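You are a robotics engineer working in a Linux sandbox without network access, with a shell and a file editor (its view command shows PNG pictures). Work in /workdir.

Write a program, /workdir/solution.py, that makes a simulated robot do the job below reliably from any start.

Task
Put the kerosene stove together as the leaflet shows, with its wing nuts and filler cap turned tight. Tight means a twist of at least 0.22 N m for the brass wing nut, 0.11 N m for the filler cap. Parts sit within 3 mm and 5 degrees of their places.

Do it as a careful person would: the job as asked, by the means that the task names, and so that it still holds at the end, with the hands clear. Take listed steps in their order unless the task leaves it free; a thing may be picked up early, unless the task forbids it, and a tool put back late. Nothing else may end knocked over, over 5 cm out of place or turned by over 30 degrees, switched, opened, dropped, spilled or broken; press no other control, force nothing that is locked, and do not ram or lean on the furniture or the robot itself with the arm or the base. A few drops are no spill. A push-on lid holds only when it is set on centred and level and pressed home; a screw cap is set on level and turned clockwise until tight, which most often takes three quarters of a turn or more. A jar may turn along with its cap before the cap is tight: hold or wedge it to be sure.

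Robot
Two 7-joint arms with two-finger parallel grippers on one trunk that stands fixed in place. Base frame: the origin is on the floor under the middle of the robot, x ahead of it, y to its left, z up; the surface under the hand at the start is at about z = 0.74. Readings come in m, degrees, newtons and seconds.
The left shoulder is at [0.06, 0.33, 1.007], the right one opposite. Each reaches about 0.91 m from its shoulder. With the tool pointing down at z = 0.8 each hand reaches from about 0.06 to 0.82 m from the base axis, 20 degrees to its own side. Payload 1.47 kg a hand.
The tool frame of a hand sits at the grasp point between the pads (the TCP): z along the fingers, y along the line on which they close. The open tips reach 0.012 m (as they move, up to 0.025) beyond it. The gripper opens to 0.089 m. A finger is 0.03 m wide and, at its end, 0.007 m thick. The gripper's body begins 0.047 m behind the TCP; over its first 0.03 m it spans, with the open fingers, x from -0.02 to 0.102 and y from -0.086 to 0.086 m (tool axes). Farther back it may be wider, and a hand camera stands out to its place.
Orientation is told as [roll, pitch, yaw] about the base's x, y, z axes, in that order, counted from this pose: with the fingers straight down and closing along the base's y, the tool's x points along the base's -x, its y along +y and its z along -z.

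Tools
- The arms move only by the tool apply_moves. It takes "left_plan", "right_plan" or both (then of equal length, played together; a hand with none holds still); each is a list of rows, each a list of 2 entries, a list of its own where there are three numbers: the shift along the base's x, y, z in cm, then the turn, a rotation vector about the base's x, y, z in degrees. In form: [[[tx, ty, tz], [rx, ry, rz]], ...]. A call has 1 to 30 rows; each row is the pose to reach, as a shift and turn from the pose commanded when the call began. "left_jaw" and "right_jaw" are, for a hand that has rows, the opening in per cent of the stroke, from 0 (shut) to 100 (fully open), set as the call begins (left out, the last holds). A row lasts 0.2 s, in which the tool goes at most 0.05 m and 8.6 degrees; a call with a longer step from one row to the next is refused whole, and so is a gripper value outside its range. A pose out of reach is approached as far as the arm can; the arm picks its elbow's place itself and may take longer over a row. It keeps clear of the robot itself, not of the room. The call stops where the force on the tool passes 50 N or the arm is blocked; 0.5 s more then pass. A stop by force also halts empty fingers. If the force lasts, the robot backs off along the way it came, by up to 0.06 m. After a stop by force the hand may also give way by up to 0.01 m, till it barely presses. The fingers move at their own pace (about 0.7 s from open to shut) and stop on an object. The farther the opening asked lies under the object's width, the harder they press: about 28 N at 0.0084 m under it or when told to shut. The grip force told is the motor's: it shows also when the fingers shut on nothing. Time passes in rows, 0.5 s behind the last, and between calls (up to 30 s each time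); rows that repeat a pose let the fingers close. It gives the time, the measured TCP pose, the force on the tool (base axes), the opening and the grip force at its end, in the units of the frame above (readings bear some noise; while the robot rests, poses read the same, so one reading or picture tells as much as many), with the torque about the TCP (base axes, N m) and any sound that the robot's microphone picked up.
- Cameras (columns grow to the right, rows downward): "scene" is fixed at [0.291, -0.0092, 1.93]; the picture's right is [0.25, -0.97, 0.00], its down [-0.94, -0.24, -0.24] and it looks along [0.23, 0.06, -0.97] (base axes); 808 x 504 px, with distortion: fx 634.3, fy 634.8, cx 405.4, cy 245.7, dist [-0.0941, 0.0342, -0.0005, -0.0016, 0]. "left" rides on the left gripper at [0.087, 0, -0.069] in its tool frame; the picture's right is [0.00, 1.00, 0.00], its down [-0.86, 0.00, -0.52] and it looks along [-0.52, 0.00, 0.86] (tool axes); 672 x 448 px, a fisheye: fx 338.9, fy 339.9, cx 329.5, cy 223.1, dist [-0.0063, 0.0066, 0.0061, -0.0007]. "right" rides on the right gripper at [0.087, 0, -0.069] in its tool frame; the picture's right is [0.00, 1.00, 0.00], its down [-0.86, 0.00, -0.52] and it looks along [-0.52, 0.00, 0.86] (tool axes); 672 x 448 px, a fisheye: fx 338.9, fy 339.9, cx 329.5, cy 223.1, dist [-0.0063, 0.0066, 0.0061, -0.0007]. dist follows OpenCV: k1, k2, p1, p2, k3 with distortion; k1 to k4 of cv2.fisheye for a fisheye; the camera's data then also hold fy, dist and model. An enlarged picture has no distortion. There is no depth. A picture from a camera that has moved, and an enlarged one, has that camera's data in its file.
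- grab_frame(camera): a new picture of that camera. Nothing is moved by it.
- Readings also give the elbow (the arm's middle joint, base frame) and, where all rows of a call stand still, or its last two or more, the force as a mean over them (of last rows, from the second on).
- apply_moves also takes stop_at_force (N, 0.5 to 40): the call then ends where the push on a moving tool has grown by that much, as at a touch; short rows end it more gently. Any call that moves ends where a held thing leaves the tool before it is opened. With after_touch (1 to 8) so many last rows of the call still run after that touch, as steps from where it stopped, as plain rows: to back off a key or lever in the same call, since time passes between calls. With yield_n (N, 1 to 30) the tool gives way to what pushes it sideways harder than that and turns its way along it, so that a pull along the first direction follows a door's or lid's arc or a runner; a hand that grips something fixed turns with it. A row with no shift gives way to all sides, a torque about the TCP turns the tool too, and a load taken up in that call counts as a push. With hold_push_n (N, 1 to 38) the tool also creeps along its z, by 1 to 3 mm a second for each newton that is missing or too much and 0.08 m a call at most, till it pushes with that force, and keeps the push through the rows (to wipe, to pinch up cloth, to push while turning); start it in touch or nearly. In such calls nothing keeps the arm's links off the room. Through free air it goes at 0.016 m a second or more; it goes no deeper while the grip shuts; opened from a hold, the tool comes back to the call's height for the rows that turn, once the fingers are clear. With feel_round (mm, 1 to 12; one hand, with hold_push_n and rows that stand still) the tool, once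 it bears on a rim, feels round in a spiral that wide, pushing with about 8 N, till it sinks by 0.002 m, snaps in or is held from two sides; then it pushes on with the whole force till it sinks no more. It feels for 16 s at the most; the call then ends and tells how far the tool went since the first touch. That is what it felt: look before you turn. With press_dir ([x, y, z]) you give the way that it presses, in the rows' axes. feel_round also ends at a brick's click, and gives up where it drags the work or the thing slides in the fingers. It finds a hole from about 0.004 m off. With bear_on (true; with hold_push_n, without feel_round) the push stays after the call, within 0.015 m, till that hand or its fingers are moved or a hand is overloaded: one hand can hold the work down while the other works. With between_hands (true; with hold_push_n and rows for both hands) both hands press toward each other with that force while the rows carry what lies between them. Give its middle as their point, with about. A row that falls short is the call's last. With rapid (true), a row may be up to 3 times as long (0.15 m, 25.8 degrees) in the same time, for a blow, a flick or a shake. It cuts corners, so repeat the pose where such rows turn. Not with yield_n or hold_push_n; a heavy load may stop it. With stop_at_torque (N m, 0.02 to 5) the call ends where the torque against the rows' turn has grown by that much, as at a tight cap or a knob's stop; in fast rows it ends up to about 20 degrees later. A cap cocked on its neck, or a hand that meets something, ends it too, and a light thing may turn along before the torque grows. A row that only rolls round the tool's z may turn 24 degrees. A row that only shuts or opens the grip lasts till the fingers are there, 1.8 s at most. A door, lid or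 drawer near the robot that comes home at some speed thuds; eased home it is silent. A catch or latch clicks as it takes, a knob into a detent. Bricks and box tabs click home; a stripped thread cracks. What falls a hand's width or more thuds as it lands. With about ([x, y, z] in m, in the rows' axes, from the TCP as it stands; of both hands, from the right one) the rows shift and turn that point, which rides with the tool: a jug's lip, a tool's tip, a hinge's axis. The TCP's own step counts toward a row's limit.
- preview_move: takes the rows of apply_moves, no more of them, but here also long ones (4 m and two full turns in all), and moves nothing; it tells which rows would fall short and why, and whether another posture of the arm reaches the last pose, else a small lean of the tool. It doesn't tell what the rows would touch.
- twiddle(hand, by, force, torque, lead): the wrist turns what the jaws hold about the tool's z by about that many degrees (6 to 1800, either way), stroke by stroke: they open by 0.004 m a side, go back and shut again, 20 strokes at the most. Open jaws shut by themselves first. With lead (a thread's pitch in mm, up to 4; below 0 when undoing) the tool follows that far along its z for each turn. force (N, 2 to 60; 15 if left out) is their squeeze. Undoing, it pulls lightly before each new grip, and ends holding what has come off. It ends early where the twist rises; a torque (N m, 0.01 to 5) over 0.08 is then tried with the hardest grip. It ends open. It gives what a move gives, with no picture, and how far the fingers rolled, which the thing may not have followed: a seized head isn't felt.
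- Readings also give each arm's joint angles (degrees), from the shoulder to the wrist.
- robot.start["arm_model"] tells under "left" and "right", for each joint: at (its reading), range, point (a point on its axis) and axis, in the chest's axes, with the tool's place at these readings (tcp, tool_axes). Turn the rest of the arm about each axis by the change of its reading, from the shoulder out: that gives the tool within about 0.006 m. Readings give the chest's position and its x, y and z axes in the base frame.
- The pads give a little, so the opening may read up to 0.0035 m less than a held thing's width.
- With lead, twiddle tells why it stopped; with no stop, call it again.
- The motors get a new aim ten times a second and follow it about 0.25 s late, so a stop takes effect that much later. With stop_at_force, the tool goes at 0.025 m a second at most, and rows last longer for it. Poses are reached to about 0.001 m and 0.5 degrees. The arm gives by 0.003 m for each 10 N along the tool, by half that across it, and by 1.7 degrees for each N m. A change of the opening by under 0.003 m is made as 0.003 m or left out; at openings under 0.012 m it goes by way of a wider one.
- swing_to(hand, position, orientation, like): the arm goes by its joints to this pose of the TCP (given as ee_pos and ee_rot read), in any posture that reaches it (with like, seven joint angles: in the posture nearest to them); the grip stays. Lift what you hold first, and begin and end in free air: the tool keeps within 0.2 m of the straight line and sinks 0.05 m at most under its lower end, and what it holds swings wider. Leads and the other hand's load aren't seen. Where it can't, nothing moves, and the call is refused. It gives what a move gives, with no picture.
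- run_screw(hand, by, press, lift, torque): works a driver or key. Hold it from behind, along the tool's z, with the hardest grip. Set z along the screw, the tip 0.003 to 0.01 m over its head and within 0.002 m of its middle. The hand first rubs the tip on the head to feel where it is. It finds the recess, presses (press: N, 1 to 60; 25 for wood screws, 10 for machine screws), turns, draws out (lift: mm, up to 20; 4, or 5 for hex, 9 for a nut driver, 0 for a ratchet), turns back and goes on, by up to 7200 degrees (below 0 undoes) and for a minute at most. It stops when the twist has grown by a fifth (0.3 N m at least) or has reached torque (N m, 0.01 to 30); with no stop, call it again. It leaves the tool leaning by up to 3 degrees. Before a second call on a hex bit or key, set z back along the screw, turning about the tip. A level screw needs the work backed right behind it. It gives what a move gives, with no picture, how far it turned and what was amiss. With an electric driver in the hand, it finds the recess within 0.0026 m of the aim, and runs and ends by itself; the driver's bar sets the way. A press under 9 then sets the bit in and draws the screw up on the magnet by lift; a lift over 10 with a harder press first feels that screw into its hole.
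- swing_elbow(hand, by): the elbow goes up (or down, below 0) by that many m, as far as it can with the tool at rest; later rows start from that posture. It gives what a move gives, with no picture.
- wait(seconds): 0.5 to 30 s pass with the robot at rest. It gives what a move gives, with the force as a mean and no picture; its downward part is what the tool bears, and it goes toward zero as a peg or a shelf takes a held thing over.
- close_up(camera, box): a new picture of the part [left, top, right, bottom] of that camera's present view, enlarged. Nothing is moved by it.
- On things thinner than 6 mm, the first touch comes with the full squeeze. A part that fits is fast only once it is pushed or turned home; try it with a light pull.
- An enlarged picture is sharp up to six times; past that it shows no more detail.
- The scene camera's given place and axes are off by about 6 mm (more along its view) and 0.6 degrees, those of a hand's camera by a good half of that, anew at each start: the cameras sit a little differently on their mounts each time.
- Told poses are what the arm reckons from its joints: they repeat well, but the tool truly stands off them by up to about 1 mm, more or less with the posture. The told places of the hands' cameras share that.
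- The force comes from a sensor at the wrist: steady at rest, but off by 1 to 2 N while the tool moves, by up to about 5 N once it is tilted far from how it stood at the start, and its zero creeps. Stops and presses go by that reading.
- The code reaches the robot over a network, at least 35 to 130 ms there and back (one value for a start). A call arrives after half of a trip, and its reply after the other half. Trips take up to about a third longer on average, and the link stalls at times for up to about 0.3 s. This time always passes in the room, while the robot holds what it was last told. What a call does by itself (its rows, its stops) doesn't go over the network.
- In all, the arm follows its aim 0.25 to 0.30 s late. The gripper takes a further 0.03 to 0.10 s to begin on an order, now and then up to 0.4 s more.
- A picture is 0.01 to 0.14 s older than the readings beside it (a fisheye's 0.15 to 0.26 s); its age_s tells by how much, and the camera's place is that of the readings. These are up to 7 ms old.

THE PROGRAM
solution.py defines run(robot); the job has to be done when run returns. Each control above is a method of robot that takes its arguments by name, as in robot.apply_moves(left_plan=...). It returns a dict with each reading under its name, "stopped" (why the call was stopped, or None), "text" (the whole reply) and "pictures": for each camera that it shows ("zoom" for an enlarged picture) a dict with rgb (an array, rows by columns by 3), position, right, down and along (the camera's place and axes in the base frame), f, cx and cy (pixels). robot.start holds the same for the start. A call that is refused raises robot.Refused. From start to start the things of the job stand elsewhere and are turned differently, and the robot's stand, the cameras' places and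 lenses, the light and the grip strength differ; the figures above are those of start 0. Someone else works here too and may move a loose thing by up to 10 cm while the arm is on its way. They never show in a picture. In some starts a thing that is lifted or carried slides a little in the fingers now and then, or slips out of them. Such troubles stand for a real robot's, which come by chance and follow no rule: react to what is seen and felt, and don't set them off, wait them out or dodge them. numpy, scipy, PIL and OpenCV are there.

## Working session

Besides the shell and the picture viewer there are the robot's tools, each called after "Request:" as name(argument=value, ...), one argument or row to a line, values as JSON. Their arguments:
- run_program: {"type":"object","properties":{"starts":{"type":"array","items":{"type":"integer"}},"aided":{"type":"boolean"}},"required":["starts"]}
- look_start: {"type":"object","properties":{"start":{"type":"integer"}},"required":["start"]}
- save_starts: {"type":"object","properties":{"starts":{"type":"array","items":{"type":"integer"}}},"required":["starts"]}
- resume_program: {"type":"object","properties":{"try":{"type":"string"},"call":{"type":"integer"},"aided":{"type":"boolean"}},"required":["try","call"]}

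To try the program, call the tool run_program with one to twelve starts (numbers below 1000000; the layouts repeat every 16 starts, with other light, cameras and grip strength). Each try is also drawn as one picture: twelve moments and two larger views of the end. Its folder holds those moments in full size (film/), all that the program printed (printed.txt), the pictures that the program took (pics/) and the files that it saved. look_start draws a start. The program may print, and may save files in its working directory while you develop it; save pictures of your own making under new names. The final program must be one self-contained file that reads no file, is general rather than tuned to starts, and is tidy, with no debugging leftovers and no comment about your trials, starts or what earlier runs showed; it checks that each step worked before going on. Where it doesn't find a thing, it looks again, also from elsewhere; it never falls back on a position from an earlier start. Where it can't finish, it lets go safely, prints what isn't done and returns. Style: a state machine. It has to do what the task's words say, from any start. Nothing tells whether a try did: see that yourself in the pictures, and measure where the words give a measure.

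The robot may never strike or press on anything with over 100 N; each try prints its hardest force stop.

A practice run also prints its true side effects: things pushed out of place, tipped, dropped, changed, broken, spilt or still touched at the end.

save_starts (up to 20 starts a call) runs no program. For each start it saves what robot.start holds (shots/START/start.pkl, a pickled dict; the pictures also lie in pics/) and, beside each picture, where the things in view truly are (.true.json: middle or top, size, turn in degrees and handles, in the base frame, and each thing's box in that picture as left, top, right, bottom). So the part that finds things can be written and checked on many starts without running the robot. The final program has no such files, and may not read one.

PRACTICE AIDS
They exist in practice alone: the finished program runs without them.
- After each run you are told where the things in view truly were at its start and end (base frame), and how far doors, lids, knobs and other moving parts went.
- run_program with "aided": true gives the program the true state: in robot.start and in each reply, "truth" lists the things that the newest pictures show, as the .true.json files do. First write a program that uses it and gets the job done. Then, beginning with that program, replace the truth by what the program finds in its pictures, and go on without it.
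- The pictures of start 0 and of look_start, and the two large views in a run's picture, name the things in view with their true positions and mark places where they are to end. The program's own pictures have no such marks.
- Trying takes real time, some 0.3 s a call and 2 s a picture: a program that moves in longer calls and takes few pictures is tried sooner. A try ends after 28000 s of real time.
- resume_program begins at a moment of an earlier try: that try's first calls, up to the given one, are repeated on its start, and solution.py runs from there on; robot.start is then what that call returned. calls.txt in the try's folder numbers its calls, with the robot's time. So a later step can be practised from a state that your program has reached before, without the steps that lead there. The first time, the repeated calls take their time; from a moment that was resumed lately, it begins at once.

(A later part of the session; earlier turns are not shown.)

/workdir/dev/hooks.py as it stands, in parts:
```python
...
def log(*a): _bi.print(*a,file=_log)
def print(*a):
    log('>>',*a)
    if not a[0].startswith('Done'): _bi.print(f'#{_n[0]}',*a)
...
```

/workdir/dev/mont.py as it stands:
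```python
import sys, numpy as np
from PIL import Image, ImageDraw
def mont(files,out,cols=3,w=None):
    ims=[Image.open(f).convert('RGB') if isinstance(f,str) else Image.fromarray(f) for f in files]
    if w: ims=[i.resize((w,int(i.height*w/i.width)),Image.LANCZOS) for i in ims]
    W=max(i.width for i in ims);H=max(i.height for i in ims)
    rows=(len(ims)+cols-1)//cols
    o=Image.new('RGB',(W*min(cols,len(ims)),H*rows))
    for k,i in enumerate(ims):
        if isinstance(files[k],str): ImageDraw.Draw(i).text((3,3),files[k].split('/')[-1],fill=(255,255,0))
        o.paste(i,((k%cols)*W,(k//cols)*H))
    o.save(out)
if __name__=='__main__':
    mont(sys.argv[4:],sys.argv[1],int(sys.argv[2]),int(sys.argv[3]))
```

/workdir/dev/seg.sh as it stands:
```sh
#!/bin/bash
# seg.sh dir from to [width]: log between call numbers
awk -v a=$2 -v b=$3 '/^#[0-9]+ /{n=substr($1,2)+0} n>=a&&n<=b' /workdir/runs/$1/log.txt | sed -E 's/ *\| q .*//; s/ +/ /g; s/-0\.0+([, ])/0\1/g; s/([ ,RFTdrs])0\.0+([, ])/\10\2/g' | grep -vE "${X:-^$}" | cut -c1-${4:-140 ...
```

Request:
run_program(
  starts=[137,138,139,140,141,142,143,144,145,146,147,148],
)

```text
start 137: the program ran to its end; ended at 1880 s after 864 calls; force stops 0; side effects: none; picture: runs/054_start137/film.png
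truly, at the start (base frame, m): stove tank middle [0.575, 0.2, 0.845], turned -90.0 degrees; stove wick middle [0.406, 0.577, 0.778], turned -86.0 degrees; stove wick middle [0.408, 0.545, 0.778], turned -86.0 degrees; stove wick middle [0.41, 0.513, 0.778], turned -86.0 degrees; stove wick middle [0.412, 0.481, 0.778], turned -86.0 degrees; stove wick middle [0.414, 0.449, 0.778], turned -86.0 degrees; stove wick middle [0.416, 0.417, 0.778], turned -86.0 degrees; fuel dipstick middle [0.477, 0.528, 0.746], turned 81.0 degrees; narrow flame sleeve middle [0.517, -0.271, 0.774], turned 130.0 degrees; flame spreader middle [0.645, -0.268, 0.754], turned 37.0 degrees; wide flame sleeve middle [0.398, -0.212, 0.779], turned 161.0 degrees; stove chimney middle [0.457, -0.006, 0.782], turned -85.0 degrees; stove top plate middle [0.68, 0.489, 0.746], turned -25.0 degrees; pan ring middle [0.65, -0.073, 0.76], turned -80.0 degrees; brass wing nut middle [0.419, 0.255, 0.749], turned 142.0 degrees; brass wing nut middle [0.498, -0.202, 0.749], turned 154.0 degrees
truly, at the end (base frame, m): stove tank middle [0.575, 0.2, 0.845], turned -90.0 degrees; stove wick middle [0.575, 0.166, 0.83], turned -92.0 degrees; stove wick middle [0.604, 0.183, 0.83], turned -179.0 degrees; stove wick middle [0.604, 0.217, 0.83], turned -146.0 degrees; stove wick middle [0.575, 0.234, 0.83], turned -62.0 degrees; fuel dipstick middle [0.622, 0.118, 0.825], turned 135.0 degrees; narrow flame sleeve middle [0.575, 0.2, 0.872], turned 70.0 degrees; flame spreader middle [0.575, 0.199, 0.912], turned 99.0 degrees; wide flame sleeve middle [0.575, 0.199, 0.877], turned 102.0 degrees; stove chimney middle [0.574, 0.2, 0.88], turned 35.0 degrees; stove top plate middle [0.574, 0.199, 0.936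], turned -90.0 degrees; pan ring middle [0.571, 0.208, 0.946], turned 107.0 degrees; brass wing nut middle [0.671, 0.2, 0.942], turned -17.0 degrees; brass wing nut middle [0.527, 0.117, 0.942], turned -143.0 degrees; brass wing nut middle [0.527, 0.283, 0.942], turned -78.0 degrees; filler cap middle [0.482, 0.2, 0.811], turned 133.0 degrees
#289 Setback: the right hand was stopped on its way (stopped in row 19 (right hand): the held thing left the tool; the commanded pose is now the measured one).
#608 Setback: the left hand was stopped on its way (stopped in row 5 (left hand): the held thing left the tool; the commanded pose is now the measured one).
#629 Setback: the pan ring didn't come up with the hand.
#681 Setback: the fingers didn't close on the nut as they should.
#685 The nut stands elsewhere now.
#690 Setback: the nut isn't where it was.
#724 Setback: the fingers didn't close on the nut as they should.
#729 Setback: the nut isn't where it was.
#864 The stove is put together.

start 138: the program ran to its end; ended at 1407 s after 702 calls; force stops 0; side effects: none; picture: runs/054_start138/film.png
truly, at the start (base frame, m): stove tank middle [0.564, 0.116, 0.845], turned -97.0 degrees; stove wick middle [0.362, 0.513, 0.778], turned -85.0 degrees; stove wick middle [0.364, 0.481, 0.778], turned -85.0 degrees; stove wick middle [0.367, 0.449, 0.778], turned -85.0 degrees; stove wick middle [0.369, 0.417, 0.778], turned -85.0 degrees; stove wick middle [0.372, 0.385, 0.778], turned -85.0 degrees; stove wick middle [0.374, 0.353, 0.778], turned -85.0 degrees; fuel dipstick middle [0.318, -0.029, 0.746], turned -74.0 degrees; narrow flame sleeve middle [0.593, -0.286, 0.774], turned 74.0 degrees; flame spreader middle [0.447, -0.374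, 0.754], turned 18.0 degrees; wide flame sleeve middle [0.386, -0.229, 0.779], turned 103.0 degrees; stove chimney middle [0.408, -0.094, 0.782], turned -178.0 degrees; stove top plate middle [0.595, 0.439, 0.746], turned 95.0 degrees; pan ring middle [0.601, -0.128, 0.76], turned -85.0 degrees; brass wing nut middle [0.36, 0.247, 0.749], turned -164.0 degrees; brass wing nut middle [0.356, 0.197, 0.749], turned -23.0 degrees
truly, at the end (base frame, m): stove tank middle [0.564, 0.116, 0.845], turned -97.0 degrees; stove wick middle [0.56, 0.083, 0.83], turned -96.0 degrees; stove wick middle [0.591, 0.096, 0.83], turned -52.0 degrees; stove wick middle [0.595, 0.13, 0.83], turned -158.0 degrees; stove wick middle [0.533, 0.103, 0.83], turned 142.0 degrees; fuel dipstick middle [0.601, 0.03, 0.825], turned 143.0 degrees; narrow flame sleeve middle [0.564, 0.117, 0.872], turned -158.0 degrees; flame spreader middle [0.564, 0.117, 0.912], turned -49.0 degrees; wide flame sleeve middle [0.564, 0.117, 0.877], turned -84.0 degrees; stove chimney middle [0.564, 0.116, 0.88], turned -21.0 degrees; stove top plate middle [0.564, 0.118, 0.936], turned 23.0 degrees; pan ring middle [0.561, 0.109, 0.946], turned -115.0 degrees; brass wing nut middle [0.659, 0.105, 0.942], turned -101.0 degrees; brass wing nut middle [0.506, 0.04, 0.942], turned -154.0 degrees; brass wing nut middle [0.526, 0.205, 0.942], turned -9.0 degrees; filler cap middle [0.472, 0.128, 0.811], turned 97.0 degrees
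#702 The stove is put together.

start 139: the program ran to its end; ended at 1941 s after 897 calls; force stops 2, the hardest at 408 N; side effects: none; picture: runs/054_start139/film.png
truly, at the start (base frame, m): stove tank middle [0.714, 0.162, 0.845], turned -89.0 degrees; stove wick middle [0.561, 0.54, 0.778], turned -94.0 degrees; stove wick middle [0.559, 0.508, 0.778], turned -94.0 degrees; stove wick middle [0.557, 0.476, 0.778], turned -94.0 degrees; stove wick middle [0.554, 0.444, 0.778], turned -94.0 degrees; stove wick middle [0.552, 0.413, 0.778], turned -94.0 degrees; stove wick middle [0.55, 0.381, 0.778], turned -94.0 degrees; fuel dipstick middle [0.513, 0.387, 0.746], turned -9.0 degrees; narrow flame sleeve middle [0.635, -0.354, 0.774], turned -13.0 degrees; flame spreader middle [0.773, -0.327, 0.754], turned -127.0 degrees; wide flame sleeve middle [0.589, -0.206, 0.779], turned -80.0 degrees; stove chimney middle [0.619, -0.06, 0.782], turned -93.0 degrees; stove top plate middle [0.755, 0.42, 0.746], turned -90.0 degrees; pan ring middle [0.814, -0.156, 0.76], turned -93.0 degrees; brass wing nut middle [0.682, 0.583, 0.749], turned -80.0 degrees; brass wing nut middle [0.559, 0.249, 0.749], turned 36.0 degrees
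truly, at the end (base frame, m): stove tank middle [0.604, 0.179, 0.845], turned -93.0 degrees; stove wick middle [0.603, 0.145, 0.83], turned 97.0 degrees; stove wick middle [0.632, 0.16, 0.83], turned 148.0 degrees; stove wick middle [0.634, 0.194, 0.83], turned 26.0 degrees; stove wick middle [0.606, 0.213, 0.83], turned -76.0 degrees; stove wick middle [0.575, 0.198, 0.83], turned 147.0 degrees; stove wick middle [0.574, 0.163, 0.83], turned -18.0 degrees; fuel dipstick middle [0.647, 0.095, 0.825], turned 162.0 degrees; narrow flame sleeve middle [0.604, 0.179, 0.872], turned 119.0 degrees; flame spreader middle [0.605, 0.179, 0.912], turned -124.0 degrees; wide flame sleeve middle [0.604, 0.178, 0.877], turned -52.0 degrees; stove chimney middle [0.603, 0.179, 0.88], turned -18.0 degrees; stove top plate middle [0.605, 0.179, 0.936], turned 27.0 degrees; pan ring middle [0.613, 0.173, 0.946], turned -39.0 degrees; brass wing nut middle [0.7, 0.174, 0.942], turned -120.0 degrees; brass wing nut middle [0.552, 0.098, 0.942], turned -143.0 degrees
#92 Setback: the right hand was stopped while lining up.
#96 Setback: the right hand was stopped while lining up.
#112 Setback: the right hand was stopped on its way (stopped in row 11 (right hand): the held thing left the tool; the commanded pose is now the measured one).
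#429 Setback: the spreader didn't come up with the hand.
#462 The chimney stands elsewhere now.
#897 The stove is put together.

start 140: the program ran to its end; ended at 1382 s after 687 calls; force stops 0; side effects: none; picture: runs/054_start140/film.png
truly, at the start (base frame, m): stove tank middle [0.544, 0.228, 0.845], turned -83.0 degrees; stove wick middle [0.373, 0.568, 0.778], turned -89.0 degrees; stove wick middle [0.373, 0.536, 0.778], turned -89.0 degrees; stove wick middle [0.374, 0.504, 0.778], turned -89.0 degrees; stove wick middle [0.374, 0.472, 0.778], turned -89.0 degrees; stove wick middle [0.374, 0.44, 0.778], turned -89.0 degrees; stove wick middle [0.375, 0.408, 0.778], turned -89.0 degrees; fuel dipstick middle [0.37, 0.65, 0.746], turned 61.0 degrees; narrow flame sleeve middle [0.487, -0.241, 0.774], turned -174.0 degrees; flame spreader middle [0.673, -0.234, 0.754], turned 25.0 degrees; wide flame sleeve middle [0.392, -0.136, 0.779], turned -112.0 degrees; stove chimney middle [0.386, 0.014, 0.782], turned -97.0 degrees; stove top plate middle [0.581, 0.501, 0.746], turned 93.0 degrees; pan ring middle [0.6, -0.036, 0.76], turned 102.0 degrees; brass wing nut middle [0.387, 0.212, 0.749], turned -109.0 degrees; brass wing nut middle [0.429, 0.556, 0.749], turned -87.0 degrees
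truly, at the end (base frame, m): stove tank middle [0.544, 0.228, 0.845], turned -83.0 degrees; stove wick middle [0.576, 0.215, 0.83], turned 157.0 degrees; stove wick middle [0.571, 0.248, 0.83], turned -144.0 degrees; stove wick middle [0.54, 0.262, 0.83], turned 81.0 degrees; stove wick middle [0.513, 0.241, 0.83], turned 156.0 degrees; fuel dipstick middle [0.602, 0.153, 0.825], turned 173.0 degrees; narrow flame sleeve middle [0.544, 0.228, 0.872], turned 119.0 degrees; flame spreader middle [0.544, 0.227, 0.912], turned 168.0 degrees; wide flame sleeve middle [0.545, 0.227, 0.877], turned 134.0 degrees; stove chimney middle [0.545, 0.228, 0.88], turned 3.0 degrees; stove top plate middle [0.544, 0.228, 0.936], turned 157.0 degrees; pan ring middle [0.543, 0.22, 0.946], turned -101.0 degrees; brass wing nut middle [0.64, 0.24, 0.942], turned -12.0 degrees; brass wing nut middle [0.507, 0.139, 0.942], turned 44.0 degrees; brass wing nut middle [0.486, 0.304, 0.942], turned -69.0 degrees; filler cap middle [0.452, 0.216, 0.811], turned 98.0 degrees
#687 The stove is put together.

start 141: the program ran to its end; ended at 1646 s after 782 calls; force stops 0; side effects: none; picture: runs/054_start141/film.png
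truly, at the start (base frame, m): stove tank middle [0.575, 0.05, 0.845], turned -90.0 degrees; stove wick middle [0.442, 0.409, 0.778], turned -95.0 degrees; stove wick middle [0.439, 0.377, 0.778], turned -95.0 degrees; stove wick middle [0.437, 0.345, 0.778], turned -95.0 degrees; stove wick middle [0.434, 0.313, 0.778], turned -95.0 degrees; stove wick middle [0.431, 0.282, 0.778], turned -95.0 degrees; stove wick middle [0.428, 0.25, 0.778], turned -95.0 degrees; fuel dipstick middle [0.375, 0.341, 0.746], turned -1.0 degrees; narrow flame sleeve middle [0.61, -0.355, 0.774], turned -68.0 degrees; flame spreader middle [0.635, -0.485, 0.754], turned 152.0 degrees; wide flame sleeve middle [0.429, -0.325, 0.779], turned -57.0 degrees; stove chimney middle [0.454, -0.149, 0.782], turned -95.0 degrees; stove top plate middle [0.626, 0.346, 0.746], turned -98.0 degrees; pan ring middle [0.665, -0.178, 0.76], turned -88.0 degrees; brass wing nut middle [0.427, 0.153, 0.749], turned 93.0 degrees; brass wing nut middle [0.426, 0.11, 0.749], turned 170.0 degrees
truly, at the end (base frame, m): stove tank middle [0.57, 0.059, 0.845], turned -87.0 degrees; stove wick middle [0.572, 0.025, 0.83], turned -57.0 degrees; stove wick middle [0.6, 0.043, 0.83], turned 153.0 degrees; stove wick middle [0.599, 0.077, 0.83], turned 33.0 degrees; stove wick middle [0.568, 0.093, 0.83], turned -58.0 degrees; fuel dipstick middle [0.621, -0.021, 0.825], turned -147.0 degrees; narrow flame sleeve middle [0.569, 0.059, 0.872], turned 84.0 degrees; flame spreader middle [0.569, 0.06, 0.912], turned 64.0 degrees; wide flame sleeve middle [0.57, 0.059, 0.877], turned -113.0 degrees; stove chimney middle [0.57, 0.059, 0.88], turned -123.0 degrees; stove top plate middle [0.57, 0.058, 0.936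], turned -87.0 degrees; pan ring middle [0.569, 0.05, 0.946], turned -105.0 degrees; brass wing nut middle [0.666, 0.063, 0.942], turned 153.0 degrees; brass wing nut middle [0.526, -0.027, 0.942], turned 34.0 degrees; brass wing nut middle [0.518, 0.14, 0.942], turned 100.0 degrees; filler cap middle [0.477, 0.054, 0.811], turned 158.0 degrees
#63 Setback: the nut didn't come up with the hand.
#782 The stove is put together.

start 142: the program ran to its end; ended at 1504 s after 737 calls; force stops 0; side effects: none; picture: runs/054_start142/film.png
truly, at the start (base frame, m): stove tank middle [0.653, 0.205, 0.845], turned -92.0 degrees; stove wick middle [0.411, 0.544, 0.778], turned -93.0 degrees; stove wick middle [0.41, 0.512, 0.778], turned -93.0 degrees; stove wick middle [0.408, 0.48, 0.778], turned -93.0 degrees; stove wick middle [0.406, 0.448, 0.778], turned -93.0 degrees; stove wick middle [0.405, 0.416, 0.778], turned -93.0 degrees; stove wick middle [0.403, 0.384, 0.778], turned -93.0 degrees; fuel dipstick middle [0.387, 0.653, 0.746], turned -76.0 degrees; narrow flame sleeve middle [0.557, -0.304, 0.774], turned -111.0 degrees; flame spreader middle [0.669, -0.262, 0.754], turned 165.0 degrees; wide flame sleeve middle [0.48, -0.134, 0.779], turned 87.0 degrees; stove chimney middle [0.434, 0.031, 0.782], turned -94.0 degrees; stove top plate middle [0.606, 0.599, 0.746], turned 174.0 degrees; pan ring middle [0.651, -0.027, 0.76], turned -93.0 degrees; brass wing nut middle [0.697, 0.364, 0.749], turned 173.0 degrees; brass wing nut middle [0.451, 0.18, 0.749], turned 140.0 degrees
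truly, at the end (base frame, m): stove tank middle [0.617, 0.216, 0.845], turned -94.0 degrees; stove wick middle [0.615, 0.182, 0.83], turned -93.0 degrees; stove wick middle [0.645, 0.197, 0.83], turned 177.0 degrees; stove wick middle [0.587, 0.201, 0.83], turned -153.0 degrees; fuel dipstick middle [0.659, 0.131, 0.825], turned 161.0 degrees; narrow flame sleeve middle [0.618, 0.216, 0.872], turned 21.0 degrees; flame spreader middle [0.618, 0.215, 0.912], turned -64.0 degrees; wide flame sleeve middle [0.617, 0.215, 0.877], turned -172.0 degrees; stove chimney middle [0.617, 0.217, 0.88], turned 22.0 degrees; stove top plate middle [0.618, 0.215, 0.936], turned -94.0 degrees; pan ring middle [0.614, 0.208, 0.946], turned -113.0 degrees; brass wing nut middle [0.713, 0.21, 0.942], turned -21.0 degrees; brass wing nut middle [0.574, 0.302, 0.942], turned 95.0 degrees; brass wing nut middle [0.564, 0.136, 0.942], turned 39.0 degrees; filler cap middle [0.524, 0.222, 0.811], turned 63.0 degrees; wick block middle [0.406, 0.454, 0.755], turned -93.0 degrees
#737 The stove is put together.

start 143: the program ran to its end; ended at 1428 s after 716 calls; force stops 0; side effects: none; picture: runs/054_start143/film.png
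truly, at the start (base frame, m): stove tank middle [0.555, 0.1, 0.845], turned -94.0 degrees; stove wick middle [0.375, 0.454, 0.778], turned -90.0 degrees; stove wick middle [0.375, 0.422, 0.778], turned -90.0 degrees; stove wick middle [0.375, 0.39, 0.778], turned -90.0 degrees; stove wick middle [0.375, 0.358, 0.778], turned -90.0 degrees; stove wick middle [0.375, 0.326, 0.778], turned -90.0 degrees; stove wick middle [0.374, 0.294, 0.778], turned -90.0 degrees; fuel dipstick middle [0.318, 0.053, 0.746], turned -107.0 degrees; narrow flame sleeve middle [0.542, -0.413, 0.774], turned 172.0 degrees; flame spreader middle [0.427, -0.222, 0.754], turned 98.0 degrees; wide flame sleeve middle [0.42, -0.347, 0.779], turned -128.0 degrees; stove chimney middle [0.403, -0.1, 0.782], turned -90.0 degrees; stove top plate middle [0.579, 0.407, 0.746], turned -68.0 degrees; pan ring middle [0.594, -0.148, 0.76], turned -92.0 degrees; brass wing nut middle [0.36, 0.183, 0.749], turned -176.0 degrees; brass wing nut middle [0.312, 0.343, 0.749], turned 98.0 degrees
truly, at the end (base frame, m): stove tank middle [0.555, 0.1, 0.845], turned -94.0 degrees; stove wick middle [0.585, 0.114, 0.83], turned -155.0 degrees; stove wick middle [0.557, 0.133, 0.83], turned -94.0 degrees; stove wick middle [0.527, 0.119, 0.83], turned 146.0 degrees; fuel dipstick middle [0.596, 0.015, 0.825], turned -154.0 degrees; narrow flame sleeve middle [0.555, 0.1, 0.872], turned 79.0 degrees; flame spreader middle [0.556, 0.099, 0.912], turned 152.0 degrees; wide flame sleeve middle [0.554, 0.099, 0.877], turned -173.0 degrees; stove chimney middle [0.554, 0.099, 0.88], turned 55.0 degrees; stove top plate middle [0.554, 0.099, 0.936], turned 26.0 degrees; pan ring middle [0.561, 0.094, 0.946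], turned -40.0 degrees; brass wing nut middle [0.513, 0.186, 0.942], turned -96.0 degrees; brass wing nut middle [0.501, 0.02, 0.942], turned -157.0 degrees; brass wing nut middle [0.651, 0.093, 0.942], turned 171.0 degrees; filler cap middle [0.462, 0.106, 0.811], turned -76.0 degrees; wick block middle [0.375, 0.364, 0.755], turned -90.0 degrees
#716 The stove is put together.

start 144: the program ran to its end; ended at 1421 s after 705 calls; force stops 0; side effects: none; picture: runs/054_start144/film.png
truly, at the start (base frame, m): stove tank middle [0.564, 0.181, 0.845], turned -74.0 degrees; stove wick middle [0.374, 0.5, 0.778], turned -93.0 degrees; stove wick middle [0.372, 0.468, 0.778], turned -93.0 degrees; stove wick middle [0.371, 0.436, 0.778], turned -93.0 degrees; stove wick middle [0.369, 0.404, 0.778], turned -93.0 degrees; stove wick middle [0.367, 0.372, 0.778], turned -93.0 degrees; stove wick middle [0.366, 0.34, 0.778], turned -93.0 degrees; fuel dipstick middle [0.347, 0.597, 0.746], turned -128.0 degrees; narrow flame sleeve middle [0.434, -0.197, 0.774], turned -118.0 degrees; flame spreader middle [0.531, -0.257, 0.754], turned 176.0 degrees; wide flame sleeve middle [0.506, -0.381, 0.779], turned 106.0 degrees; stove chimney middle [0.384, -0.048, 0.782], turned -88.0 degrees; stove top plate middle [0.564, 0.492, 0.746], turned 102.0 degrees; pan ring middle [0.605, -0.1, 0.76], turned -84.0 degrees; brass wing nut middle [0.391, 0.222, 0.749], turned -73.0 degrees; brass wing nut middle [0.366, 0.089, 0.749], turned -141.0 degrees
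truly, at the end (base frame, m): stove tank middle [0.564, 0.181, 0.845], turned -74.0 degrees; stove wick middle [0.573, 0.148, 0.83], turned 107.0 degrees; stove wick middle [0.555, 0.214, 0.83], turned -75.0 degrees; stove wick middle [0.531, 0.189, 0.83], turned 166.0 degrees; stove wick middle [0.54, 0.156, 0.83], turned 166.0 degrees; fuel dipstick middle [0.632, 0.115, 0.825], turned -179.0 degrees; narrow flame sleeve middle [0.565, 0.18, 0.872], turned 168.0 degrees; flame spreader middle [0.565, 0.18, 0.912], turned 131.0 degrees; wide flame sleeve middle [0.565, 0.18, 0.877], turned -74.0 degrees; stove chimney middle [0.564, 0.181, 0.88], turned 62.0 degrees; stove top plate middle [0.563, 0.179, 0.936], turned 46.0 degrees; pan ring middle [0.555, 0.177, 0.946], turned -164.0 degrees; brass wing nut middle [0.657, 0.207, 0.942], turned 175.0 degrees; brass wing nut middle [0.541, 0.087, 0.942], turned -141.0 degrees; brass wing nut middle [0.495, 0.247, 0.942], turned 104.0 degrees; filler cap middle [0.475, 0.155, 0.811], turned 105.0 degrees
#315 Setback: the fingers didn't close on the chimney as they should.
#319 The chimney stands elsewhere now.
#705 The stove is put together.

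start 145: the program ran to its end; ended at 1719 s after 817 calls; force stops 0; side effects: none; picture: runs/054_start145/film.png
truly, at the start (base frame, m): stove tank middle [0.411, 0.009, 0.845], turned -88.0 degrees; stove wick middle [0.299, 0.357, 0.778], turned -89.0 degrees; stove wick middle [0.299, 0.325, 0.778], turned -89.0 degrees; stove wick middle [0.299, 0.293, 0.778], turned -89.0 degrees; stove wick middle [0.3, 0.261, 0.778], turned -89.0 degrees; stove wick middle [0.3, 0.229, 0.778], turned -89.0 degrees; stove wick middle [0.3, 0.197, 0.778], turned -89.0 degrees; fuel dipstick middle [0.233, 0.414, 0.746], turned -82.0 degrees; narrow flame sleeve middle [0.406, -0.406, 0.774], turned 67.0 degrees; flame spreader middle [0.501, -0.43, 0.754], turned 51.0 degrees; wide flame sleeve middle [0.284, -0.437, 0.779], turned -92.0 degrees; stove chimney middle [0.301, -0.273, 0.782], turned -112.0 degrees; stove top plate middle [0.553, 0.31, 0.746], turned -166.0 degrees; pan ring middle [0.518, -0.229, 0.76], turned -84.0 degrees; brass wing nut middle [0.301, 0.428, 0.749], turned -2.0 degrees; brass wing nut middle [0.243, 0.109, 0.749], turned -87.0 degrees
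truly, at the end (base frame, m): stove tank middle [0.411, 0.009, 0.845], turned -89.0 degrees; stove wick middle [0.412, -0.025, 0.83], turned 90.0 degrees; stove wick middle [0.41, 0.043, 0.83], turned 93.0 degrees; stove wick middle [0.382, -0.008, 0.83], turned -144.0 degrees; fuel dipstick middle [0.459, -0.072, 0.825], turned -164.0 degrees; narrow flame sleeve middle [0.41, 0.008, 0.872], turned 69.0 degrees; flame spreader middle [0.41, 0.007, 0.912], turned 53.0 degrees; wide flame sleeve middle [0.411, 0.008, 0.877], turned -169.0 degrees; stove chimney middle [0.411, 0.008, 0.88], turned -96.0 degrees; stove top plate middle [0.412, 0.008, 0.936], turned 32.0 degrees; pan ring middle [0.41, -0.001, 0.946], turned -107.0 degrees; brass wing nut middle [0.361, 0.091, 0.942], turned -76.0 degrees; brass wing nut middle [0.507, 0.011, 0.942], turned 164.0 degrees; brass wing nut middle [0.365, -0.076, 0.942], turned -137.0 degrees; filler cap middle [0.318, 0.006, 0.811], turned 32.0 degrees; wick block middle [0.296, 0.267, 0.755], turned -89.0 degrees
#320 Setback: the wide sleeve didn't come up with the hand.
#368 Setback: the wide sleeve isn't where it was.
#817 The stove is put together.

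start 146: the program ran to its end; ended at 1529 s after 736 calls; force stops 0; side effects: none; picture: runs/054_start146/film.png
truly, at the start (base frame, m): stove tank middle [0.638, 0.076, 0.845], turned 178.0 degrees; stove wick middle [0.441, 0.343, 0.778], turned -89.0 degrees; stove wick middle [0.441, 0.311, 0.778], turned -89.0 degrees; stove wick middle [0.442, 0.279, 0.778], turned -89.0 degrees; stove wick middle [0.443, 0.247, 0.778], turned -89.0 degrees; stove wick middle [0.443, 0.215, 0.778], turned -89.0 degrees; stove wick middle [0.444, 0.183, 0.778], turned -89.0 degrees; fuel dipstick middle [0.36, 0.344, 0.745], turned 79.0 degrees; narrow flame sleeve middle [0.561, -0.472, 0.774], turned 175.0 degrees; flame spreader middle [0.659, -0.42, 0.754], turned 173.0 degrees; wide flame sleeve middle [0.469, -0.336, 0.779], turned 19.0 degrees; stove chimney middle [0.42, -0.188, 0.782], turned 166.0 degrees; stove top plate middle [0.711, 0.405, 0.746], turned -116.0 degrees; pan ring middle [0.651, -0.251, 0.76], turned 6.0 degrees; brass wing nut middle [0.409, 0.017, 0.749], turned 39.0 degrees; brass wing nut middle [0.483, 0.007, 0.749], turned -67.0 degrees
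truly, at the end (base frame, m): stove tank middle [0.617, 0.106, 0.845], turned -178.0 degrees; stove wick middle [0.635, 0.078, 0.83], turned 121.0 degrees; stove wick middle [0.651, 0.108, 0.83], turned 3.0 degrees; stove wick middle [0.632, 0.137, 0.83], turned -87.0 degrees; stove wick middle [0.599, 0.136, 0.83], turned -73.0 degrees; fuel dipstick middle [0.537, 0.056, 0.825], turned 121.0 degrees; flame spreader middle [0.617, 0.108, 0.912], turned -67.0 degrees; wide flame sleeve middle [0.617, 0.107, 0.877], turned 6.0 degrees; stove chimney middle [0.617, 0.106, 0.88], turned -88.0 degrees; stove top plate middle [0.617, 0.105, 0.936], turned -178.0 degrees; pan ring middle [0.608, 0.108, 0.946], turned 164.0 degrees; brass wing nut middle [0.532, 0.151, 0.942], turned 134.0 degrees; brass wing nut middle [0.621, 0.011, 0.942], turned -122.0 degrees; brass wing nut middle [0.698, 0.158, 0.942], turned -166.0 degrees; filler cap middle [0.613, 0.199, 0.811], turned -25.0 degrees
#736 The stove is put together.

start 147: the program ran to its end; ended at 1756 s after 873 calls; force stops 0; side effects: none; picture: runs/054_start147/film.png
truly, at the start (base frame, m): stove tank middle [0.725, 0.15, 0.845], turned -90.0 degrees; stove wick middle [0.571, 0.518, 0.778], turned -80.0 degrees; stove wick middle [0.577, 0.487, 0.778], turned -80.0 degrees; stove wick middle [0.582, 0.455, 0.778], turned -80.0 degrees; stove wick middle [0.588, 0.424, 0.778], turned -80.0 degrees; stove wick middle [0.594, 0.393, 0.778], turned -80.0 degrees; stove wick middle [0.6, 0.361, 0.778], turned -80.0 degrees; fuel dipstick middle [0.707, 0.34, 0.746], turned -172.0 degrees; narrow flame sleeve middle [0.627, -0.341, 0.774], turned 107.0 degrees; flame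 spreader middle [0.779, -0.343, 0.754], turned 126.0 degrees; wide flame sleeve middle [0.614, -0.222, 0.779], turned 15.0 degrees; stove chimney middle [0.607, -0.066, 0.782], turned -82.0 degrees; stove top plate middle [0.787, 0.519, 0.746], turned -178.0 degrees; pan ring middle [0.814, -0.116, 0.76], turned -94.0 degrees; brass wing nut middle [0.84, 0.329, 0.749], turned -114.0 degrees; brass wing nut middle [0.558, 0.276, 0.749], turned -144.0 degrees
truly, at the end (base frame, m): stove tank middle [0.604, 0.149, 0.845], turned -90.0 degrees; stove wick middle [0.604, 0.115, 0.83], turned -88.0 degrees; stove wick middle [0.633, 0.132, 0.83], turned 153.0 degrees; stove wick middle [0.633, 0.166, 0.83], turned 31.0 degrees; stove wick middle [0.604, 0.183, 0.83], turned -87.0 degrees; stove wick middle [0.575, 0.166, 0.83], turned 150.0 degrees; stove wick middle [0.574, 0.132, 0.83], turned -150.0 degrees; fuel dipstick middle [0.651, 0.067, 0.825], turned 165.0 degrees; narrow flame sleeve middle [0.604, 0.149, 0.872], turned 46.0 degrees; flame spreader middle [0.604, 0.149, 0.912], turned 141.0 degrees; wide flame sleeve middle [0.605, 0.149, 0.877], turned 117.0 degrees; stove chimney middle [0.605, 0.149, 0.88], turned -6.0 degrees; stove top plate middle [0.605, 0.15, 0.936], turned 30.0 degrees; pan ring middle [0.613, 0.145, 0.946], turned -36.0 degrees; brass wing nut middle [0.556, 0.232, 0.942], turned 178.0 degrees; brass wing nut middle [0.556, 0.065, 0.942], turned -153.0 degrees
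#59 Setback: the fingers didn't close on the cap as they should.
#63 The cap stands elsewhere now.
#122 Setback: the tank isn't where it was.
#149 Setback: the tank isn't where it was.
#173 Setback: the tank isn't where it was.
#199 Setback: the tank wouldn't slide (it fell short).
#320 The tank stands elsewhere now.
#329 Setback: the tank isn't where it was.
#873 The stove is put together.

start 148: the program ran to its end; ended at 1699 s after 820 calls; force stops 0; side effects: none; picture: runs/054_start148/film.png
truly, at the start (base frame, m): stove tank middle [0.498, 0.05, 0.845], turned -94.0 degrees; stove wick middle [0.342, 0.406, 0.778], turned -88.0 degrees; stove wick middle [0.342, 0.374, 0.778], turned -88.0 degrees; stove wick middle [0.343, 0.342, 0.778], turned -88.0 degrees; stove wick middle [0.344, 0.31, 0.778], turned -88.0 degrees; stove wick middle [0.345, 0.278, 0.778], turned -88.0 degrees; stove wick middle [0.346, 0.246, 0.778], turned -88.0 degrees; fuel dipstick middle [0.312, 0.467, 0.746], turned 71.0 degrees; narrow flame sleeve middle [0.463, -0.431, 0.774], turned 41.0 degrees; flame spreader middle [0.551, -0.403, 0.754], turned 112.0 degrees; wide flame sleeve middle [0.342, -0.399, 0.779], turned 42.0 degrees; stove chimney middle [0.335, -0.161, 0.782], turned -95.0 degrees; stove top plate middle [0.583, 0.352, 0.746], turned -77.0 degrees; pan ring middle [0.552, -0.216, 0.76], turned -95.0 degrees; brass wing nut middle [0.409, 0.457, 0.749], turned -62.0 degrees; brass wing nut middle [0.33, 0.099, 0.749], turned 156.0 degrees
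truly, at the end (base frame, m): stove tank middle [0.498, 0.05, 0.845], turned -94.0 degrees; stove wick middle [0.496, 0.016, 0.83], turned 85.0 degrees; stove wick middle [0.526, 0.031, 0.83], turned 145.0 degrees; stove wick middle [0.529, 0.065, 0.83], turned 9.0 degrees; stove wick middle [0.5, 0.084, 0.83], turned -78.0 degrees; fuel dipstick middle [0.54, -0.035, 0.825], turned 176.0 degrees; narrow flame sleeve middle [0.499, 0.049, 0.872], turned 37.0 degrees; flame spreader middle [0.5, 0.049, 0.912], turned 165.0 degrees; wide flame sleeve middle [0.499, 0.05, 0.877], turned -94.0 degrees; stove chimney middle [0.498, 0.049, 0.88], turned -97.0 degrees; stove top plate middle [0.498, 0.049, 0.936], turned 147.0 degrees; pan ring middle [0.504, 0.044, 0.946], turned -40.0 degrees; brass wing nut middle [0.456, 0.136, 0.942], turned 90.0 degrees; brass wing nut middle [0.594, 0.044, 0.942], turned -20.0 degrees; brass wing nut middle [0.445, -0.03, 0.942], turned -141.0 degrees; filler cap middle [0.405, 0.056, 0.811], turned 99.0 degrees
#119 Setback: the wick didn't come up with the hand.
#292 The nut stands elsewhere now.
#334 Setback: the right hand was stopped on its way (stopped in row 9 (right hand): the held thing left the tool; the commanded pose is now the measured one).
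#353 Setback: the wide sleeve didn't come up with the hand.
#558 Setback: the nut isn't where it was.
#820 The stove is put together.
```

```bash
cd /workdir; for d in runs/054_*; do [ -d $d/kept ] || cp -al $d/pics $d/kept; done; awk -v a=80 -v b=103 '/^#[0-9]+ /{n=substr($1,2)+0} n>=a&&n<=b' runs/054_start139/log.txt | grep -vE "review|^==" | cut -c1-190
```

```text
#80 t218 r2 force=4 P690.0,-264.9,770.6 R0.0,20.1,-90.4 F-0.4,0.4,-0.2 T-0.04,-0.07,-0.04 w14.0/28 the force on the tool chan | q -14,47,18,86,9,49,-97
#81 t220 r1 jaw=25.3 P690.0,-264.9,770.6 R0.0,20.1,-90.4 F-0.5,0.4,-0.2 T-0.04,-0.07,-0.03 w23.2/0  | q -14,47,18,86,9,49,-97
#82 t221 r5  P688.9,-264.7,830.4 R0.0,20.1,-90.4 F-0.3,0.0,-0.3 T0.01,-0.03,-0.02 w23.2/0  | q -15,41,19,85,9,55,-95
  errand nut right RELAY [714.3,-55.2,740.0 | 0.0,0.0,0.0] 4.9 -0,0,-165 -> 0,-0,180 cpu 8
#83 t234 r18 jaw=29.2 P529.0,174.1,861.1 R0.1,0.1,-165.1 F-0.4,0.4,-0.1 T-0.05,-0.06,-0.02 w26.0/0  | q 44,52,5,57,-5,71,34
  find_near fetch nut M(0.96,178) d-0.6,-0.4,0.0 r-0.0,-0.0,-0.3 s0.1
#86 t236 r1  P528.8,174.4,861.4 R0.1,0.2,-165.1 F-0.3,0.2,0.0 T-0.03,-0.05,-0.01 w26.0/0  | q 44,52,6,57,-5,71,34
#87 t240 r20 force=4 P528.8,174.2,767.3 R0.1,0.2,-165.1 F-0.3,0.4,-0.2 T-0.07,-0.05,-0.01 w26.0/0  | q 44,58,5,62,-5,60,34
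#88 t242 r1 jaw=0 P528.8,174.2,767.2 R0.1,0.2,-165.6 F-0.5,0.4,-0.2 T-0.06,-0.07,-0.01 w14.3/28  | q 44,58,5,62,-5,60,35
#89 t244 r7  P527.9,174.2,862.2 R0.0,0.2,-165.6 F-0.4,0.1,0.0 T-0.01,-0.05,-0.01 w14.3/28  | q 44,52,5,57,-5,71,35
#90 t247 r13  P712.7,-55.3,861.9 R0.1,0.3,-179.6 F-0.4,0.1,0.0 T-0.02,-0.06,-0.01 w14.3/28  | q 23,60,0,43,-0,77,22
  find_held look_at_load nut M(0.94,168) d-0.2,0.3,-0.1 r-0.4,-0.0,0.3 s0.1
#92 t250 r6  P714.5,-57.8,790.6 R-1.0,0.1,-179.5 F-0.3,-0.9,0.3 T0.07,-0.07,-0.02 w14.3/27 the force on the tool pass | q 22,63,0,49,0,67,22
>> Setback: the right hand was stopped while lining up.
#93 t251 r5  P712.7,-54.5,849.0 R-1.0,0.0,-179.3 F-0.5,0.3,-0.3 T-0.04,-0.07,-0.01 w14.3/28  | q 22,60,1,45,0,75,22
#94 t252 r2  P712.3,-51.8,860.7 R-0.1,0.3,-179.2 F-0.6,0.2,-0.3 T-0.03,-0.09,-0.01 w14.3/28  | q 23,60,0,42,-0,77,22
  find_held look_at_load nut M(0.93,166) d-0.0,0.2,0.0 r-0.2,-0.0,0.5 s-0.3
#96 t254 r6  P712.4,-51.5,791.4 R-0.3,0.3,-179.3 F-0.5,0.4,-0.4 T-0.06,-0.07,-0.01 w14.3/28 the force on the tool pass | q 23,63,0,49,-0,68,22
>> Setback: the right hand was stopped while lining up.
#97 t256 r4  P712.2,-51.3,852.3 R-0.4,0.4,-179.2 F-0.3,0.0,-0.4 T0.00,-0.05,-0.01 w14.3/28  | q 23,60,0,44,-0,75,22
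#98 t260 r15  P541.9,43.2,862.2 R-0.1,0.3,-104.4 F-0.6,-0.1,-0.2 T0.00,-0.09,-0.01 w14.3/28  | q 26,34,15,90,-10,58,-32
  find_held look_at_load nut M(0.96,170) d-0.0,0.3,0.0 r0.4,0.3,-0.1 s-0.6
#100 t262 r6  P542.3,43.7,781.5 R0.5,0.0,-104.9 F-1.1,0.4,-0.4 T-0.06,-0.16,-0.01 w14.3/27  | q 27,40,14,92,-12,48,-30
#101 t264 r7 force=4 P542.0,43.6,769.7 R0.5,-0.1,-104.9 F-0.6,0.1,-0.1 T-0.02,-0.09,-0.01 w14.3/28  | q 27,42,13,92,-13,47,-30
#102 t266 r2 force=4 P542.4,44.2,767.3 R0.5,0.0,-104.9 F-0.4,0.0,0.1 T0.00,-0.05,-0.01 w14.3/28 the force on the tool chan | q 27,42,13,92,-13,47,-29
#103 t267 r1 jaw=25.3 P542.4,44.2,767.3 R0.5,0.0,-104.9 F-0.3,0.0,-0.2 T0.00,-0.06,0.00 w22.4/0  | q 27,42,13,92,-13,47,-29
```

```bash
cd /workdir; X='review (nut|cap|plate|pan|rack|dip|chim|wide|narrow|spre)|^==' dev/seg.sh 054_start147 108 130 130 | grep -v "^#1[01][0-9] "
```

```text
 fit review tank M(0.90,846) d0.1,0.8,0 r0,0.1,0.1 s-0.2
 find_near fetch tank M(0.94,1005) d-0.2,1.0,0 r0,0.1,0.1 s-0.0
 find_near slide tank M(0.42,538) d-1.0,-1.1,0 r0,0,-0.6 s-0.1
 errand tank left RELAY [640.1,149.5,739.1 | -0.1,0,-95.4] 1.5 -0,-0,-155 -> -0,-0,-155 cpu 1
#120 t311 l17 jaw=46.1 P592.7,153.7,957.6 R0,-0.1,-155.3 F0.3,0,0.2 T0.01,0.06,-0.01 w41.1/0
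 fit review tank M(0.31,309) d0.1,0.8,0 r0,0,0.6 s0.0
 search_stove review tank M(0.86,762) d9.2,6.1,0.8 r0,0.0,6.9 s-0.3
 find_near fetch tank M(0.37,418) d6.1,5.9,0 r0,0,9.3 s-0.1
>> Setback: the tank isn't where it was.
#123 t318 l1 jaw=57.4 P592.6,153.6,957.8 R0,-0.1,-155.4 F0.3,0,0.0 T0,0.06,-0.01 w51.3/0
#124 t319 l4 P592.7,152.7,1018.2 R0,-0.1,-155.4 F0.3,-0.1,0 T0.02,0.06,-0.01 w51.3/0
#125 t322 l10 jaw=100 P624.2,212.4,1149.8 R25.0,14.8,-120.1 F0.4,0.1,0 T-0.02,0.06,-0.01 w88.9/0
 fit look_at_stove tank M(0.42,537) d1.8,1.7,0 r0,0,2.2 s0.1
#127 t326 l18 jaw=100 P610.6,42.1,1219.9 R-25.0,14.7,119.9 F0,0.2,0.2 T-0.01,0.02,-0.01 w88.9/0
 fit look_at_stove tank M(0.41,525) d-0.3,0.5,0 r0,0,-0.3 s-0.2
#129 t328 l7 jaw=100 P654.6,155.9,1247.2 R0.2,30.1,160.0 F0.3,0.1,0.1 T-0.01,0.05,-0.02 w88.9/0
 fit look_at_stove tank M(0.47,613) d0.5,0.7,0 r0,0,-0.3 s-0.0
```

```bash
cd /workdir; ls runs/054_start139/o009*; python dev/mont.py /tmp/m.png 3 450 runs/054_start139/o0091*.jpg runs/054_start139/o0095*.jpg runs/054_start139/film/04*.png; grep errand runs/054_start139/log.txt | head -8 | cut -c1-110; python - <<'EOF'
import re,glob,numpy as np
for who in ('fit look_at_stove tank','fit review tank','find_near slide tank','find_near slide plate','find_near slide rack'):
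    s=[]
    for f in glob.glob('runs/05[034]*/log.txt'):
        s+=[(float(m),f[5:17]) for m in re.findall(who+r' M\(([\d.]+),\d\d\d+',open(f).read())]
    v=np.array([a for a,_ in s]); print(who,len(v),np.histogram(v,[0,.3,.4,.5,.55,.6,.65,.7,.8,1.01])[0],sorted({r for a,r in s if .4<=a<.6})[:8])
EOF
```

```text
runs/054_start139/o0091_look_at_load_nut.jpg
runs/054_start139/o0095_look_at_load_nut.jpg
runs/054_start139/o0099_look_at_load_nut.jpg
  errand cap right RELAY [542.9,-5.7,740.0 | 0.0,0.0,180.0] 1.7 -0,0,150 -> -0,-0,-30 cpu 2
  errand nut right RELAY [689.8,-265.5,740.0 | 0.0,0.0,90.0] 4.6 0,20,-145 -> 0,20,-90 cpu 4
  errand nut right RELAY [714.3,-55.2,740.0 | 0.0,0.0,0.0] 4.9 -0,0,-165 -> 0,-0,180 cpu 8
  errand nut right RELAY [714.3,-55.2,740.0 | 0.0,0.0,180.0] 5.7 0,-0,75 -> 0,-0,180 cpu 8
  errand tank left RELAY [658.2,167.0,740.0 | -0.1,0.0,-89.0] 1.2 -0,-0,-149 -> -0,-0,-149 cpu 1
  errand tank left RELAY [634.6,163.7,740.0 | -0.0,0.0,-93.7] 1.3 0,-0,146 -> 0,-0,146 cpu 1
  errand tank left RELAY [604.1,175.4,740.0 | -0.1,0.0,-91.4] 1.0 -0,-0,-151 -> -0,-0,-151 cpu 1
  errand tank left RELAY [602.9,179.7,740.0 | -0.1,0.0,-95.6] 11.4 0,-45,44 -> 0,-45,44 cpu 2
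fit look_at_stove tank 508 [  0   3  11   8  31  48  73 172 162] ['050_start113', '050_start114', '050_start116', '050_start118', '050_start119', '050_start120', '050_start121', '050_start122']
fit review tank 65 [ 1  3  1  0  1  2  9 20 28] ['054_start147']
find_near slide tank 32 [ 0  0  3  0  3  3  5  6 12] ['053_start126', '054_start147']
find_near slide plate 28 [ 0  0  0  0  0  4 15  9  0] []
find_near slide rack 5 [0 0 0 0 0 0 0 0 5] []
```

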